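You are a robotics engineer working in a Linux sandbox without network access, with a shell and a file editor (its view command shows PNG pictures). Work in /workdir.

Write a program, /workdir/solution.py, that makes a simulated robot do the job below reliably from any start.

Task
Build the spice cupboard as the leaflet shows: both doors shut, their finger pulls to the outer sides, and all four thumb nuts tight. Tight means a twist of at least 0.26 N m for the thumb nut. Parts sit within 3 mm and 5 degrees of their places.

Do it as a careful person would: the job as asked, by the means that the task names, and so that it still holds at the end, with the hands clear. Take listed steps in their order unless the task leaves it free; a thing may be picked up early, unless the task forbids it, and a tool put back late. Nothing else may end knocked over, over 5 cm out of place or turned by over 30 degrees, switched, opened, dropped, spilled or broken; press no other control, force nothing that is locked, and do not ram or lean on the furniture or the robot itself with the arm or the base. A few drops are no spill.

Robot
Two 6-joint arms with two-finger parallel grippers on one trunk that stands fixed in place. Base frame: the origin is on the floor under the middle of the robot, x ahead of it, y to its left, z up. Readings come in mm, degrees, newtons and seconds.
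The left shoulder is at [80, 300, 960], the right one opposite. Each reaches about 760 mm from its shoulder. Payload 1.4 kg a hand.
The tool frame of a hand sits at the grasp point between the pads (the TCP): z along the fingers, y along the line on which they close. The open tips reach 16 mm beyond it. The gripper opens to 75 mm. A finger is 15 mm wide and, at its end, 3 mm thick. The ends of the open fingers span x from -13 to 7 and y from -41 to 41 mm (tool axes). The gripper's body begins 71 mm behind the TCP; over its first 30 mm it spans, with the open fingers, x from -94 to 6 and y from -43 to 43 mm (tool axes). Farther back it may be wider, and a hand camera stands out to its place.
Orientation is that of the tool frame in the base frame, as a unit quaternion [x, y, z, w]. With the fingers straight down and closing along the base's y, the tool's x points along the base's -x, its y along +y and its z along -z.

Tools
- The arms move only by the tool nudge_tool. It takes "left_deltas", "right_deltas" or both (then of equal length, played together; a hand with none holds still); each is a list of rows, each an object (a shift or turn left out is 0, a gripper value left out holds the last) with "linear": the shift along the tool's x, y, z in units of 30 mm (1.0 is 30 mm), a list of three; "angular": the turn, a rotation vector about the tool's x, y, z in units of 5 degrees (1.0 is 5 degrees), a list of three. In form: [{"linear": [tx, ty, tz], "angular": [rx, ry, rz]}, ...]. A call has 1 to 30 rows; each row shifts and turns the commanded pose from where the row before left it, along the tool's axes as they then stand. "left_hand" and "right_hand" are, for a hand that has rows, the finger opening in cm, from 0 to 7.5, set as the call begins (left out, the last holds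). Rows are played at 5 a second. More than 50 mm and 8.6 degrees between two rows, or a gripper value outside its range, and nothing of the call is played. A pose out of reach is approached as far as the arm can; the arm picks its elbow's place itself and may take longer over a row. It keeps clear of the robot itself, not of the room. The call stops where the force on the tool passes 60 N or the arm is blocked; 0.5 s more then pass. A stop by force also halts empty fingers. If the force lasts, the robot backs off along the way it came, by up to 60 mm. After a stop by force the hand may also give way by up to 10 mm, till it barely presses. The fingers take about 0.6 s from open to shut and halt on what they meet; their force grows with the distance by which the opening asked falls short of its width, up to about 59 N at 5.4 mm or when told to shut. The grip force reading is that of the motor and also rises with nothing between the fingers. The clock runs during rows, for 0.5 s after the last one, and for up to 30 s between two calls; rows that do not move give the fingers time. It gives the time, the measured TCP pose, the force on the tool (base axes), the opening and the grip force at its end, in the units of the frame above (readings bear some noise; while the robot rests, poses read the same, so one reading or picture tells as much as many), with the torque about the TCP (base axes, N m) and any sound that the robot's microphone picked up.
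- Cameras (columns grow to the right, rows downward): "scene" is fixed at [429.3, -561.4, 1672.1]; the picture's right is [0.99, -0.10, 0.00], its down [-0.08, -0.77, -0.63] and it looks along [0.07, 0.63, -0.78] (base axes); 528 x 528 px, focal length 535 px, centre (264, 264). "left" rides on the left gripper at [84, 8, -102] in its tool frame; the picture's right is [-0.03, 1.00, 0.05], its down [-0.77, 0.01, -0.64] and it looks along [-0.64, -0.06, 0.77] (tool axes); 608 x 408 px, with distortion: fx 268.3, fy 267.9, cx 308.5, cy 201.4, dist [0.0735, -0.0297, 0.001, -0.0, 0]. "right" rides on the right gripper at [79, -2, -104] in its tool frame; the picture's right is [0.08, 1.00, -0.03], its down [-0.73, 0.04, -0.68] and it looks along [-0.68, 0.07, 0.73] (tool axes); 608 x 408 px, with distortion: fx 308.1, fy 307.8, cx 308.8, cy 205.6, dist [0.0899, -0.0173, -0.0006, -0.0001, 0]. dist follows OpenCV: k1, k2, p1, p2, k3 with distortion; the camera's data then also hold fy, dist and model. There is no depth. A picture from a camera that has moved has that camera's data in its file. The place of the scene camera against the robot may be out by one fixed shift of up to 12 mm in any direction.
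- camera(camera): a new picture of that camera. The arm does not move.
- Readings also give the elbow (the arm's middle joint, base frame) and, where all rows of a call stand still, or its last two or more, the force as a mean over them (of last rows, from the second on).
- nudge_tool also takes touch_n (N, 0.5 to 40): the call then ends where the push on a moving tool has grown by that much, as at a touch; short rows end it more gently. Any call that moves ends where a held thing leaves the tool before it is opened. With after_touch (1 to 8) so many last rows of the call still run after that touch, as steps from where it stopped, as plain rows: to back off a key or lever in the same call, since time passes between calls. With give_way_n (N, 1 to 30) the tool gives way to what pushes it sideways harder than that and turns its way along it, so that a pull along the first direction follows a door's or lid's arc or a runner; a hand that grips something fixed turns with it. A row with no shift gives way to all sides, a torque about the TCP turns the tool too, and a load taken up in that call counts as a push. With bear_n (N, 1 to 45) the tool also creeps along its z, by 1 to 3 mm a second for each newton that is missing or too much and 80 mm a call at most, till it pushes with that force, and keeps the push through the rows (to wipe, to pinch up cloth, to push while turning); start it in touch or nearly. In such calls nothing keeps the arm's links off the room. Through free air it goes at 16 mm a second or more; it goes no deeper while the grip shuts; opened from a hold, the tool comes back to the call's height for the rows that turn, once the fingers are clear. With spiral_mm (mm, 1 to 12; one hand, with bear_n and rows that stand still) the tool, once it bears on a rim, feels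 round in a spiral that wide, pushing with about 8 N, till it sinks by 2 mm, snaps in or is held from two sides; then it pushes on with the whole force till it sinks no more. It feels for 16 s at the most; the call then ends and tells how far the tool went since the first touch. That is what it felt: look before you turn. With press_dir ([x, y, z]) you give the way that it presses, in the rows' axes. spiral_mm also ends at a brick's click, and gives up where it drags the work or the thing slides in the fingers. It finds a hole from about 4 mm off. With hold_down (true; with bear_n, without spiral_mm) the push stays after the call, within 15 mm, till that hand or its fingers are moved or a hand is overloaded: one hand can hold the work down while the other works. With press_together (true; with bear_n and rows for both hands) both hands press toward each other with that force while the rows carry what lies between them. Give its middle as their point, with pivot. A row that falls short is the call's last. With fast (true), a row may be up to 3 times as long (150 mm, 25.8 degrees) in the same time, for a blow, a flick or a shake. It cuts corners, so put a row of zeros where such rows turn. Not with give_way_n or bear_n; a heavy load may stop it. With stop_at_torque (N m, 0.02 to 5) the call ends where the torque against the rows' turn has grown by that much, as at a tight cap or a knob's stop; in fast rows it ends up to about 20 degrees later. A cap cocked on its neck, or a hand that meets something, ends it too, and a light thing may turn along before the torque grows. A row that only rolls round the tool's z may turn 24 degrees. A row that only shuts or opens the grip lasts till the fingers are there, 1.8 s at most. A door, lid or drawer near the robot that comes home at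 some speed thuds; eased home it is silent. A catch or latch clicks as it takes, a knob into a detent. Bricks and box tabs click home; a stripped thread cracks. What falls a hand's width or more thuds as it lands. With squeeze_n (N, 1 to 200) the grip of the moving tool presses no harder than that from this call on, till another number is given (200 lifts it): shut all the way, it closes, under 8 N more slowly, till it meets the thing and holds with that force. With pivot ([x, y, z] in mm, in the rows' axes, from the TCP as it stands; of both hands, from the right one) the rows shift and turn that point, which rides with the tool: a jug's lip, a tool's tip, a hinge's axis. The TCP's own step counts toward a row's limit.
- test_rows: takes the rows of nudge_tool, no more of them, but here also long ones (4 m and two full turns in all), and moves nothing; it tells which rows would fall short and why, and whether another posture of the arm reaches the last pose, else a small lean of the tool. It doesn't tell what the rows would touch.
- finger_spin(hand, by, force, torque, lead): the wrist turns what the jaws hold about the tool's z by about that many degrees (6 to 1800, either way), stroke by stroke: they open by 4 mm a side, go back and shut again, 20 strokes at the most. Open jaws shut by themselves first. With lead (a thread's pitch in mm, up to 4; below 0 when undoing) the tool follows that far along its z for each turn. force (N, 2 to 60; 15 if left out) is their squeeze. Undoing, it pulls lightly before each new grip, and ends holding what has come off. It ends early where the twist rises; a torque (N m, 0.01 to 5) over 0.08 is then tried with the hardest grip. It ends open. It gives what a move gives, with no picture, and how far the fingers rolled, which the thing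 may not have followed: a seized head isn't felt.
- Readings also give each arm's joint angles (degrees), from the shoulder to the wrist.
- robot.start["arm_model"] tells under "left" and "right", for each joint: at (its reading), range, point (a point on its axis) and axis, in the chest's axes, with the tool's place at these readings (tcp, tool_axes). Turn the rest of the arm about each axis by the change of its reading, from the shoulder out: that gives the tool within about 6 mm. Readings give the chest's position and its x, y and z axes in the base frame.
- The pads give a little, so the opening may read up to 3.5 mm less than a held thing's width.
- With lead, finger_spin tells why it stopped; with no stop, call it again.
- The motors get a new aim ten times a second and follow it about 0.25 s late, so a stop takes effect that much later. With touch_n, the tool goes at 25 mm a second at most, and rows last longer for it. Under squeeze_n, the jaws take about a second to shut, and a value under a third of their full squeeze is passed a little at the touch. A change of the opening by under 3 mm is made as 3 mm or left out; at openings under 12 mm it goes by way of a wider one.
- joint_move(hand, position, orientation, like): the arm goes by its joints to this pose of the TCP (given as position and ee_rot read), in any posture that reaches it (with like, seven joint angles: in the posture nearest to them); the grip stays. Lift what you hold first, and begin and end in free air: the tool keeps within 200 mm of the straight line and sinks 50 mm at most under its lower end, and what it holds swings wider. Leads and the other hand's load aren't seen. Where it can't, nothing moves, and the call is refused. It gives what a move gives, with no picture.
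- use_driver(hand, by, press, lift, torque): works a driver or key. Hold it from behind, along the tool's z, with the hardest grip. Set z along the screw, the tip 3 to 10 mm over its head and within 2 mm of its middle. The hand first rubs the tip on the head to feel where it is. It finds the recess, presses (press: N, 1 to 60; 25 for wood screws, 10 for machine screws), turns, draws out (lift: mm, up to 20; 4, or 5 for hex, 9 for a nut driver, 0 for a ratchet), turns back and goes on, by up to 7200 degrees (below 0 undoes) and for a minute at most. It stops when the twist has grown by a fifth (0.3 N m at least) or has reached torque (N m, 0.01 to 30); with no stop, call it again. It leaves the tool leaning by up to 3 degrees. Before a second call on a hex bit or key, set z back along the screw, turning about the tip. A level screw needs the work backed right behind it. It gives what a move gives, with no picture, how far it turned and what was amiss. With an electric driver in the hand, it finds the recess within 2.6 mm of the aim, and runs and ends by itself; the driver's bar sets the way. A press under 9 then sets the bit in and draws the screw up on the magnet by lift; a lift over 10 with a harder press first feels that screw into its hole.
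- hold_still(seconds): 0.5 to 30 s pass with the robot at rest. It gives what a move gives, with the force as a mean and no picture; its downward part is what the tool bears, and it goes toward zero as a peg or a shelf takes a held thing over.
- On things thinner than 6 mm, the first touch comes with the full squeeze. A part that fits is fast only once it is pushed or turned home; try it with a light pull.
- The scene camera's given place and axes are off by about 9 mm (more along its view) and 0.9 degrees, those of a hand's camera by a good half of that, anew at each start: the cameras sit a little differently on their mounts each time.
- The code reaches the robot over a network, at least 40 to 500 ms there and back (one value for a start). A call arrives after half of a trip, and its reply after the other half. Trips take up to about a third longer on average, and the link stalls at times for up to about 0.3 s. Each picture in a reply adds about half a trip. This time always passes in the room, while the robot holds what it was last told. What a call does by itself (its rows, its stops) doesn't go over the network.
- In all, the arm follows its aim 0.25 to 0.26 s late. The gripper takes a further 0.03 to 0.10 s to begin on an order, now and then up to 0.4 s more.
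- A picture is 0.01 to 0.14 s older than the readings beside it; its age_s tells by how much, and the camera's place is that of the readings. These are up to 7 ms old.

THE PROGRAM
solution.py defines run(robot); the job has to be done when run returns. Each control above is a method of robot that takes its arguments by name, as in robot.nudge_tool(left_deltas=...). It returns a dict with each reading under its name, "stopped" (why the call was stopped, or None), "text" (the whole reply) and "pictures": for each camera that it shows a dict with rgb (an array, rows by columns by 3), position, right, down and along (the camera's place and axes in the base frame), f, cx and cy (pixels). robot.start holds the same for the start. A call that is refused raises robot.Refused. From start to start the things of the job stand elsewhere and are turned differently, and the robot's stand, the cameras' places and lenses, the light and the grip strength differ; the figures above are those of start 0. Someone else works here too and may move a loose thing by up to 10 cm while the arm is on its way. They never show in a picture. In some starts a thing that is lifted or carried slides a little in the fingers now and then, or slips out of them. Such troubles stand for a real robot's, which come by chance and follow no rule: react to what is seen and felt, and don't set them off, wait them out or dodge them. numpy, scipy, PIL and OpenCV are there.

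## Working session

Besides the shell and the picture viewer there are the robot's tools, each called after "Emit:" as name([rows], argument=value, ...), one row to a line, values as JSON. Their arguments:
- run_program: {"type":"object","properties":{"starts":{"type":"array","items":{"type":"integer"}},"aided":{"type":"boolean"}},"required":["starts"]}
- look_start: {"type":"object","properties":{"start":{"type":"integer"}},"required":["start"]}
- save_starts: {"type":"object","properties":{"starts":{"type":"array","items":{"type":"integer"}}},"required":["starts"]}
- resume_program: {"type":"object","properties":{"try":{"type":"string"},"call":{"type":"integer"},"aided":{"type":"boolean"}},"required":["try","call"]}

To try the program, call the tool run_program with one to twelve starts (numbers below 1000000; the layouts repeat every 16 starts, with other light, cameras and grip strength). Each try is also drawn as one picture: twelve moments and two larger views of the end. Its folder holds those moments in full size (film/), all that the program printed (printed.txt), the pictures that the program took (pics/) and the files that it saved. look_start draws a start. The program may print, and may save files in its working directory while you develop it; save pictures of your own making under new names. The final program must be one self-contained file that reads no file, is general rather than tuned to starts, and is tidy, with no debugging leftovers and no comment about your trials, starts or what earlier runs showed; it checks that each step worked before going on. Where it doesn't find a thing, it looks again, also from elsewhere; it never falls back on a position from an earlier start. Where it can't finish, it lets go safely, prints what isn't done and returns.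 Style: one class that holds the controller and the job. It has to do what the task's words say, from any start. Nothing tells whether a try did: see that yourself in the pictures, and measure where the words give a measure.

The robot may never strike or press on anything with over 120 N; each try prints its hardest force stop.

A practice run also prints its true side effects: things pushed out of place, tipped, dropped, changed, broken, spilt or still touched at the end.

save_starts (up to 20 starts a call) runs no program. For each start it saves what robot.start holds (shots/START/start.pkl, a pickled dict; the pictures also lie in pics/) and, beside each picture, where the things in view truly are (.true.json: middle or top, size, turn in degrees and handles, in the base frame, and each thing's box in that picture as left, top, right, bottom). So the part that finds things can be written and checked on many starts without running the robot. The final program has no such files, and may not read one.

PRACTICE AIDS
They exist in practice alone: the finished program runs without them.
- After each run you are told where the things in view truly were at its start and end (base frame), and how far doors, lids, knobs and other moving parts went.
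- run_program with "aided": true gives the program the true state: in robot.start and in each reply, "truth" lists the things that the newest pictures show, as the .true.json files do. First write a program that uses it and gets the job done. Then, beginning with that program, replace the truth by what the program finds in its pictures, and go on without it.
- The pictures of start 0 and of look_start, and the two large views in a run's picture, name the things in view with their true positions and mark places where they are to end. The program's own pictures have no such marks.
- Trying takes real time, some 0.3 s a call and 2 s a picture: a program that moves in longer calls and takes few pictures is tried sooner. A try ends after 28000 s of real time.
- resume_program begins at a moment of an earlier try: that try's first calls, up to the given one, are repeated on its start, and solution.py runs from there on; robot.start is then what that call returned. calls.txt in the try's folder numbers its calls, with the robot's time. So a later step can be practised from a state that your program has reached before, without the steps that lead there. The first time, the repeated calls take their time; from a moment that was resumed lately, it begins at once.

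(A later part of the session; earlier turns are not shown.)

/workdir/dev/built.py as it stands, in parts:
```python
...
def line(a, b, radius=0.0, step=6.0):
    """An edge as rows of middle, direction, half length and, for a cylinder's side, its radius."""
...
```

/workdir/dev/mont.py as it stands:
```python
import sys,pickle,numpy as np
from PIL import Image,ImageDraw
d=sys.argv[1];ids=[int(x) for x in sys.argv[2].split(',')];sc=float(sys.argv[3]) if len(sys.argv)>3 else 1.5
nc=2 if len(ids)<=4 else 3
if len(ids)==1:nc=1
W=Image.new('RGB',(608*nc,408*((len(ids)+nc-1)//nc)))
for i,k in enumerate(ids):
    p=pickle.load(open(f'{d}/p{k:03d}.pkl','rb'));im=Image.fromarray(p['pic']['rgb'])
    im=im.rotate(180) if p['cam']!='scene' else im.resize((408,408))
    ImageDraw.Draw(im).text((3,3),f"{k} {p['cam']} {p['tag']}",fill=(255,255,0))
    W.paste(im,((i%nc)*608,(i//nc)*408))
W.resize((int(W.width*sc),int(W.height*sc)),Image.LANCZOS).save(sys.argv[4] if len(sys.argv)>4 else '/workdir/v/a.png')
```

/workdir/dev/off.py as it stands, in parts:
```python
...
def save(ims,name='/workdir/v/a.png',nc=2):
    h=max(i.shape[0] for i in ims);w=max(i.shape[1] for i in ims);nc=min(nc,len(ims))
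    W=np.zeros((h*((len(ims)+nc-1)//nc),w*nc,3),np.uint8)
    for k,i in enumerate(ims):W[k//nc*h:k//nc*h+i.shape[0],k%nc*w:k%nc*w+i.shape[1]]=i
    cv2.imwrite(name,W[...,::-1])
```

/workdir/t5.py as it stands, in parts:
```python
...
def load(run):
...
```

Emit:
run_program(starts=[56,57,58,59,60,61,62,63], aided=true)

```text
start 56: the program ran to its end; ended at 47 s after 31 calls; force stops 0; side effects: none; picture: runs/009_start56/film.png
truly, at the start (base frame, mm): double track middle [647.0, 297.0, 732.0], turned -92.0 degrees; short plank middle [416.0, 301.0, 761.0], turned 173.0 degrees; short plank middle [421.0, 261.0, 761.0], turned 173.0 degrees; short plank middle [417.0, 222.0, 761.0], turned 173.0 degrees; notched shelf middle [385.0, 7.0, 738.0], turned -93.0 degrees; short plank middle [412.0, 183.0, 761.0], turned 173.0 degrees; long plank middle [523.0, 290.0, 761.0], turned 86.0 degrees; long plank middle [564.0, 287.0, 761.0], turned 86.0 degrees; cabinet top middle [662.0, -408.0, 751.0], turned 63.0 degrees; sliding door middle [435.0, 382.0, 793.0], turned -7.0 degrees; sliding door middle [430.0, 343.0, 793.0], turned -7.0 degrees; corner post middle [362.0, -187.0, 797.0], turned 91.0 degrees; hanging rail middle [697.0, 215.0, 739.0], turned -111.0 degrees; corner post middle [363.0, -241.0, 797.0], turned 91.0 degrees; corner post middle [364.0, -296.0, 797.0], turned 91.0 degrees; corner post middle [364.0, -350.0, 797.0], turned 91.0 degrees
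truly, at the end (base frame, mm): double track middle [647.0, 297.0, 732.0], turned -92.0 degrees; short plank middle [416.0, 301.0, 761.0], turned 173.0 degrees; short plank middle [421.0, 261.0, 761.0], turned 173.0 degrees; short plank middle [417.0, 222.0, 761.0], turned 173.0 degrees; notched shelf middle [385.0, 7.0, 738.0], turned -93.0 degrees; short plank middle [412.0, 183.0, 761.0], turned 173.0 degrees; long plank middle [523.0, 290.0, 761.0], turned 86.0 degrees; long plank middle [564.0, 287.0, 761.0], turned 86.0 degrees; cabinet top middle [662.0, -408.0, 751.0], turned 63.0 degrees; sliding door middle [435.0, 382.0, 793.0], turned -7.0 degrees; sliding door middle [430.0, 343.0, 793.0], turned -7.0 degrees; corner post middle [362.0, -187.0, 797.0], turned 91.0 degrees; hanging rail middle [697.0, 215.0, 739.0], turned -111.0 degrees; corner post middle [363.0, -241.0, 797.0], turned 91.0 degrees; corner post middle [364.0, -296.0, 797.0], turned 91.0 degrees; corner post middle [364.0, -350.0, 797.0], turned 91.0 degrees

start 57: the program ran to its end; ended at 49 s after 31 calls; force stops 0; side effects: none; picture: runs/009_start57/film.png
truly, at the start (base frame, mm): double track middle [518.0, 365.0, 743.0], turned -89.0 degrees; short plank middle [272.0, 388.0, 772.0], turned -166.0 degrees; short plank middle [282.0, 350.0, 772.0], turned -166.0 degrees; short plank middle [292.0, 312.0, 772.0], turned -166.0 degrees; notched shelf middle [312.0, 41.0, 749.0], turned -86.0 degrees; short plank middle [302.0, 274.0, 772.0], turned -166.0 degrees; long plank middle [386.0, 347.0, 772.0], turned 115.0 degrees; long plank middle [424.0, 364.0, 772.0], turned 115.0 degrees; cabinet top middle [618.0, -348.0, 764.0], turned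 52.0 degrees; sliding door middle [252.0, 468.0, 804.0], turned 14.0 degrees; sliding door middle [262.0, 430.0, 804.0], turned 14.0 degrees; corner post middle [390.0, -202.0, 808.0], turned 94.0 degrees; hanging rail middle [634.0, 406.0, 750.0], turned -62.0 degrees; corner post middle [394.0, -256.0, 808.0], turned 94.0 degrees; corner post middle [398.0, -311.0, 808.0], turned 94.0 degrees; corner post middle [402.0, -365.0, 808.0], turned 94.0 degrees
truly, at the end (base frame, mm): double track middle [518.0, 365.0, 743.0], turned -89.0 degrees; short plank middle [282.0, 350.0, 772.0], turned -166.0 degrees; short plank middle [292.0, 312.0, 772.0], turned -166.0 degrees; notched shelf middle [312.0, 41.0, 749.0], turned -86.0 degrees; short plank middle [302.0, 274.0, 772.0], turned -166.0 degrees; long plank middle [386.0, 347.0, 772.0], turned 115.0 degrees; long plank middle [424.0, 364.0, 772.0], turned 115.0 degrees; cabinet top middle [618.0, -348.0, 764.0], turned 52.0 degrees; corner post middle [390.0, -202.0, 808.0], turned 94.0 degrees; hanging rail middle [634.0, 406.0, 750.0], turned -62.0 degrees; corner post middle [394.0, -256.0, 808.0], turned 94.0 degrees; corner post middle [398.0, -311.0, 808.0], turned 94.0 degrees; corner post middle [402.0, -365.0, 808.0], turned 94.0 degrees; thumb nut middle [330.0, -206.0, 764.0], turned 170.0 degrees; thumb nut middle [327.0, -275.0, 764.0], turned 22.0 degrees; thumb nut middle [359.0, -311.0, 764.0], turned -17.0 degrees

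start 58: the program ran to its end; ended at 42 s after 31 calls; force stops 0; side effects: none; picture: runs/009_start58/film.png
truly, at the start (base frame, mm): double track middle [754.0, 257.0, 743.0], turned -82.0 degrees; short plank middle [412.0, 316.0, 776.0], turned -179.0 degrees; short plank middle [412.0, 271.0, 776.0], turned -179.0 degrees; short plank middle [413.0, 227.0, 776.0], turned -179.0 degrees; notched shelf middle [385.0, -80.0, 750.0], turned -91.0 degrees; short plank middle [413.0, 183.0, 776.0], turned -179.0 degrees; long plank middle [549.0, 328.0, 776.0], turned 73.0 degrees; long plank middle [594.0, 315.0, 776.0], turned 73.0 degrees; cabinet top middle [653.0, -360.0, 765.0], turned -14.0 degrees; sliding door middle [411.0, 408.0, 812.0], turned 1.0 degrees; sliding door middle [411.0, 363.0, 812.0], turned 1.0 degrees; corner post middle [402.0, -269.0, 815.0], turned -92.0 degrees; hanging rail middle [664.0, 274.0, 751.0], turned -101.0 degrees; corner post middle [397.0, -330.0, 815.0], turned 86.0 degrees; corner post middle [392.0, -391.0, 815.0], turned 86.0 degrees; corner post middle [387.0, -452.0, 815.0], turned 86.0 degrees
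truly, at the end (base frame, mm): double track middle [754.0, 257.0, 743.0], turned -82.0 degrees; short plank middle [412.0, 316.0, 776.0], turned -179.0 degrees; short plank middle [412.0, 271.0, 776.0], turned -179.0 degrees; short plank middle [413.0, 227.0, 776.0], turned -179.0 degrees; notched shelf middle [385.0, -80.0, 750.0], turned -91.0 degrees; short plank middle [413.0, 183.0, 776.0], turned -179.0 degrees; long plank middle [549.0, 328.0, 776.0], turned 73.0 degrees; long plank middle [594.0, 315.0, 776.0], turned 73.0 degrees; cabinet top middle [653.0, -360.0, 765.0], turned -14.0 degrees; sliding door middle [411.0, 408.0, 812.0], turned 1.0 degrees; sliding door middle [411.0, 363.0, 812.0], turned 1.0 degrees; corner post middle [402.0, -269.0, 815.0], turned -92.0 degrees; hanging rail middle [664.0, 274.0, 751.0], turned -101.0 degrees; corner post middle [397.0, -330.0, 815.0], turned 86.0 degrees; corner post middle [392.0, -391.0, 815.0], turned 86.0 degrees; corner post middle [387.0, -452.0, 815.0], turned 86.0 degrees

start 59: the program ran to its end; ended at 42 s after 31 calls; force stops 0; side effects: none; picture: runs/009_start59/film.png
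truly, at the start (base frame, mm): double track middle [532.0, 524.0, 731.0], turned -83.0 degrees; short plank middle [299.0, 505.0, 764.0], turned -178.0 degrees; short plank middle [300.0, 460.0, 764.0], turned -178.0 degrees; short plank middle [302.0, 416.0, 764.0], turned -178.0 degrees; notched shelf middle [323.0, 142.0, 738.0], turned 93.0 degrees; short plank middle [303.0, 371.0, 764.0], turned -178.0 degrees; long plank middle [424.0, 498.0, 764.0], turned 104.0 degrees; long plank middle [469.0, 510.0, 764.0], turned 104.0 degrees; cabinet top middle [707.0, -226.0, 756.0], turned -179.0 degrees; sliding door middle [297.0, 598.0, 800.0], turned 2.0 degrees; sliding door middle [298.0, 553.0, 800.0], turned 2.0 degrees; corner post middle [395.0, -86.0, 804.0], turned 93.0 degrees; hanging rail middle [606.0, 507.0, 739.0], turned -74.0 degrees; corner post middle [398.0, -147.0, 804.0], turned 93.0 degrees; corner post middle [402.0, -209.0, 804.0], turned 93.0 degrees; corner post middle [406.0, -270.0, 804.0], turned 91.0 degrees
truly, at the end (base frame, mm): double track middle [532.0, 524.0, 731.0], turned -83.0 degrees; short plank middle [299.0, 505.0, 764.0], turned -178.0 degrees; short plank middle [300.0, 460.0, 764.0], turned -178.0 degrees; short plank middle [302.0, 416.0, 764.0], turned -178.0 degrees; notched shelf middle [323.0, 142.0, 738.0], turned 93.0 degrees; short plank middle [303.0, 371.0, 764.0], turned -178.0 degrees; long plank middle [424.0, 498.0, 764.0], turned 104.0 degrees; long plank middle [469.0, 510.0, 764.0], turned 104.0 degrees; cabinet top middle [707.0, -226.0, 756.0], turned -179.0 degrees; sliding door middle [297.0, 598.0, 800.0], turned 2.0 degrees; sliding door middle [298.0, 553.0, 800.0], turned 2.0 degrees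; corner post middle [395.0, -86.0, 804.0], turned 93.0 degrees; hanging rail middle [606.0, 507.0, 739.0], turned -74.0 degrees; corner post middle [398.0, -147.0, 804.0], turned 93.0 degrees; corner post middle [402.0, -209.0, 804.0], turned 93.0 degrees; corner post middle [406.0, -270.0, 804.0], turned 91.0 degrees

start 60: the program ran to its end; ended at 41 s after 31 calls; force stops 0; side effects: none; picture: runs/009_start60/film.png
truly, at the start (base frame, mm): double track middle [470.0, 527.0, 736.0], turned -91.0 degrees; short plank middle [225.0, 474.0, 766.0], turned -159.0 degrees; short plank middle [240.0, 436.0, 766.0], turned -160.0 degrees; short plank middle [254.0, 397.0, 766.0], turned -160.0 degrees; notched shelf middle [308.0, 112.0, 743.0], turned -93.0 degrees; short plank middle [268.0, 359.0, 766.0], turned -160.0 degrees; long plank middle [332.0, 463.0, 766.0], turned 97.0 degrees; long plank middle [375.0, 469.0, 766.0], turned 97.0 degrees; cabinet top middle [663.0, -147.0, 760.0], turned -51.0 degrees; sliding door middle [196.0, 554.0, 800.0], turned 20.0 degrees; sliding door middle [210.0, 515.0, 800.0], turned 20.0 degrees; corner post middle [478.0, -112.0, 803.0], turned 87.0 degrees; hanging rail middle [549.0, 555.0, 744.0], turned 79.0 degrees; corner post middle [475.0, -168.0, 803.0], turned 87.0 degrees; corner post middle [473.0, -225.0, 803.0], turned 87.0 degrees; corner post middle [470.0, -281.0, 803.0], turned 87.0 degrees
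truly, at the end (base frame, mm): double track middle [470.0, 527.0, 736.0], turned -91.0 degrees; short plank middle [225.0, 474.0, 766.0], turned -159.0 degrees; short plank middle [240.0, 436.0, 766.0], turned -160.0 degrees; short plank middle [254.0, 397.0, 766.0], turned -160.0 degrees; notched shelf middle [308.0, 112.0, 743.0], turned -93.0 degrees; short plank middle [268.0, 359.0, 766.0], turned -160.0 degrees; long plank middle [332.0, 463.0, 766.0], turned 97.0 degrees; long plank middle [375.0, 469.0, 766.0], turned 97.0 degrees; cabinet top middle [663.0, -147.0, 760.0], turned -51.0 degrees; sliding door middle [196.0, 554.0, 800.0], turned 20.0 degrees; sliding door middle [210.0, 515.0, 800.0], turned 20.0 degrees; corner post middle [478.0, -112.0, 803.0], turned 87.0 degrees; hanging rail middle [549.0, 555.0, 744.0], turned 79.0 degrees; corner post middle [475.0, -168.0, 803.0], turned 87.0 degrees; corner post middle [473.0, -225.0, 803.0], turned 87.0 degrees; corner post middle [470.0, -281.0, 803.0], turned 87.0 degrees

start 61: the program ran to its end; ended at 42 s after 31 calls; force stops 0; side effects: none; picture: runs/009_start61/film.png
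truly, at the start (base frame, mm): double track middle [520.0, 395.0, 738.0], turned -86.0 degrees; short plank middle [251.0, 387.0, 768.0], turned -166.0 degrees; short plank middle [260.0, 348.0, 768.0], turned -166.0 degrees; short plank middle [269.0, 309.0, 768.0], turned -166.0 degrees; notched shelf middle [304.0, -39.0, 745.0], turned 109.0 degrees; short plank middle [279.0, 269.0, 768.0], turned -166.0 degrees; long plank middle [393.0, 342.0, 768.0], turned 110.0 degrees; long plank middle [433.0, 356.0, 768.0], turned 110.0 degrees; cabinet top middle [690.0, -284.0, 762.0], turned -122.0 degrees; sliding door middle [231.0, 469.0, 800.0], turned 14.0 degrees; sliding door middle [240.0, 429.0, 800.0], turned 14.0 degrees; corner post middle [419.0, -202.0, 804.0], turned 7.0 degrees; hanging rail middle [668.0, 434.0, 746.0], turned 68.0 degrees; corner post middle [427.0, -257.0, 804.0], turned 98.0 degrees; corner post middle [435.0, -312.0, 804.0], turned -174.0 degrees; corner post middle [444.0, -367.0, 804.0], turned 98.0 degrees
truly, at the end (base frame, mm): double track middle [520.0, 395.0, 738.0], turned -86.0 degrees; notched shelf middle [304.0, -39.0, 745.0], turned 109.0 degrees; long plank middle [393.0, 342.0, 768.0], turned 110.0 degrees; long plank middle [433.0, 356.0, 768.0], turned 110.0 degrees; cabinet top middle [690.0, -284.0, 762.0], turned -122.0 degrees; sliding door middle [231.0, 469.0, 800.0], turned 14.0 degrees; sliding door middle [240.0, 429.0, 800.0], turned 14.0 degrees; corner post middle [419.0, -202.0, 804.0], turned 7.0 degrees; hanging rail middle [668.0, 434.0, 746.0], turned 68.0 degrees; corner post middle [427.0, -257.0, 804.0], turned 98.0 degrees; corner post middle [435.0, -312.0, 804.0], turned -174.0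 degrees; corner post middle [444.0, -367.0, 804.0], turned 98.0 degrees; thumb nut middle [359.0, -194.0, 759.0], turned 170.0 degrees; thumb nut middle [372.0, -274.0, 759.0], turned 107.0 degrees; thumb nut middle [362.0, -333.0, 759.0], turned -174.0 degrees; thumb nut middle [377.0, -392.0, 759.0], turned -83.0 degrees

start 62: the program ran to its end; ended at 41 s after 31 calls; force stops 0; side effects: none; picture: runs/009_start62/film.png
truly, at the start (base frame, mm): double track middle [445.0, 610.0, 743.0], turned -77.0 degrees; short plank middle [242.0, 521.0, 773.0], turned -153.0 degrees; short plank middle [261.0, 484.0, 773.0], turned 26.0 degrees; short plank middle [279.0, 447.0, 773.0], turned -153.0 degrees; notched shelf middle [315.0, 158.0, 749.0], turned 109.0 degrees; short plank middle [298.0, 411.0, 773.0], turned -153.0 degrees; long plank middle [369.0, 504.0, 773.0], turned 121.0 degrees; long plank middle [406.0, 526.0, 773.0], turned 121.0 degrees; cabinet top middle [679.0, -56.0, 764.0], turned -164.0 degrees; sliding door middle [204.0, 597.0, 806.0], turned 27.0 degrees; sliding door middle [222.0, 560.0, 806.0], turned 27.0 degrees; corner post middle [467.0, -25.0, 810.0], turned 98.0 degrees; hanging rail middle [578.0, 625.0, 750.0], turned 79.0 degrees; corner post middle [475.0, -82.0, 810.0], turned 98.0 degrees; corner post middle [483.0, -138.0, 810.0], turned 98.0 degrees; corner post middle [491.0, -194.0, 810.0], turned 98.0 degrees
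truly, at the end (base frame, mm): double track middle [445.0, 610.0, 743.0], turned -77.0 degrees; short plank middle [242.0, 521.0, 773.0], turned -153.0 degrees; short plank middle [261.0, 484.0, 773.0], turned 26.0 degrees; short plank middle [279.0, 447.0, 773.0], turned -153.0 degrees; notched shelf middle [315.0, 158.0, 749.0], turned 109.0 degrees; short plank middle [298.0, 411.0, 773.0], turned -153.0 degrees; long plank middle [369.0, 504.0, 773.0], turned 121.0 degrees; long plank middle [406.0, 526.0, 773.0], turned 121.0 degrees; cabinet top middle [679.0, -56.0, 764.0], turned -164.0 degrees; sliding door middle [204.0, 597.0, 806.0], turned 27.0 degrees; sliding door middle [222.0, 560.0, 806.0], turned 27.0 degrees; corner post middle [467.0, -25.0, 810.0], turned 98.0 degrees; hanging rail middle [578.0, 625.0, 750.0], turned 79.0 degrees; corner post middle [475.0, -82.0, 810.0], turned 98.0 degrees; corner post middle [483.0, -138.0, 810.0], turned 98.0 degrees; corner post middle [491.0, -194.0, 810.0], turned 98.0 degrees

start 63: the program ran to its end; ended at 43 s after 31 calls; force stops 0; side effects: none; picture: runs/009_start63/film.png
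truly, at the start (base frame, mm): double track middle [512.0, 427.0, 727.0], turned -79.0 degrees; short plank middle [276.0, 383.0, 760.0], turned -173.0 degrees; short plank middle [281.0, 339.0, 760.0], turned -173.0 degrees; short plank middle [286.0, 295.0, 760.0], turned -173.0 degrees; notched shelf middle [318.0, 56.0, 734.0], turned -87.0 degrees; short plank middle [292.0, 251.0, 760.0], turned -173.0 degrees; long plank middle [383.0, 401.0, 760.0], turned 92.0 degrees; long plank middle [430.0, 403.0, 760.0], turned 92.0 degrees; cabinet top middle [722.0, -285.0, 749.0], turned 115.0 degrees; sliding door middle [265.0, 475.0, 796.0], turned 7.0 degrees; sliding door middle [271.0, 431.0, 796.0], turned 7.0 degrees; corner post middle [503.0, -121.0, 800.0], turned 106.0 degrees; hanging rail middle [575.0, 420.0, 735.0], turned 96.0 degrees; corner post middle [521.0, -180.0, 800.0], turned 106.0 degrees; corner post middle [538.0, -239.0, 800.0], turned 106.0 degrees; corner post middle [556.0, -298.0, 800.0], turned 106.0 degrees
truly, at the end (base frame, mm): double track middle [512.0, 427.0, 727.0], turned -79.0 degrees; short plank middle [276.0, 383.0, 760.0], turned -173.0 degrees; short plank middle [281.0, 339.0, 760.0], turned -173.0 degrees; short plank middle [286.0, 295.0, 760.0], turned -173.0 degrees; notched shelf middle [318.0, 56.0, 734.0], turned -87.0 degrees; short plank middle [292.0, 251.0, 760.0], turned -173.0 degrees; long plank middle [383.0, 401.0, 760.0], turned 92.0 degrees; long plank middle [430.0, 403.0, 760.0], turned 92.0 degrees; cabinet top middle [722.0, -285.0, 749.0], turned 115.0 degrees; sliding door middle [265.0, 475.0, 796.0], turned 7.0 degrees; sliding door middle [271.0, 431.0, 796.0], turned 7.0 degrees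; corner post middle [503.0, -121.0, 800.0], turned 106.0 degrees; hanging rail middle [575.0, 420.0, 735.0], turned 96.0 degrees; corner post middle [521.0, -180.0, 800.0], turned 106.0 degrees; corner post middle [538.0, -239.0, 800.0], turned 106.0 degrees; corner post middle [556.0, -298.0, 800.0], turned 106.0 degrees
```

```bash
cd /workdir
python - <<'E'
import pickle,numpy as np
np.set_printoptions(precision=2,suppress=True,linewidth=200)
from PIL import Image,ImageDraw
W=Image.new('RGB',(1200,400),'white');d=ImageDraw.Draw(W)
for r,s in enumerate((48,49)):
    L=pickle.load(open(f'runs/008_start{s}/stair.pkl','rb'))
    for j in range(6):
        o=np.array([100+200*j,100+200*r]);d.line([tuple(o+(-90,90)),tuple(o+(90,-90))],'gray')
        d.line([tuple(o+(60*l[0],-60*l[1][j])) for l in L],'blue')
W.save('v/a.png')
E
```

```text
(no output)
```

View /workdir/v/a.png

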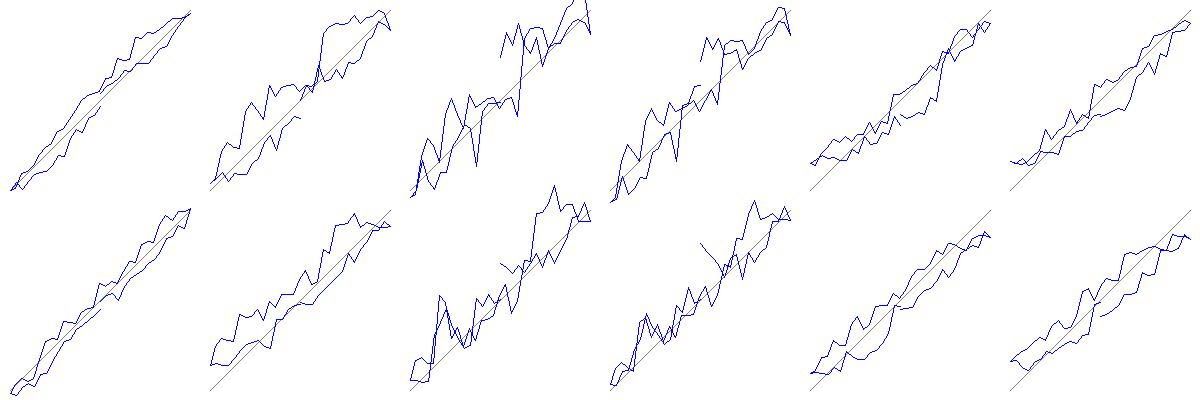

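```bash
cd /workdir && python dev/mont.py runs/009_start62 2,3,4,5,6,7,8,9,10,12,13,14 0.85 v/a.png
```

```text
(no output)
```

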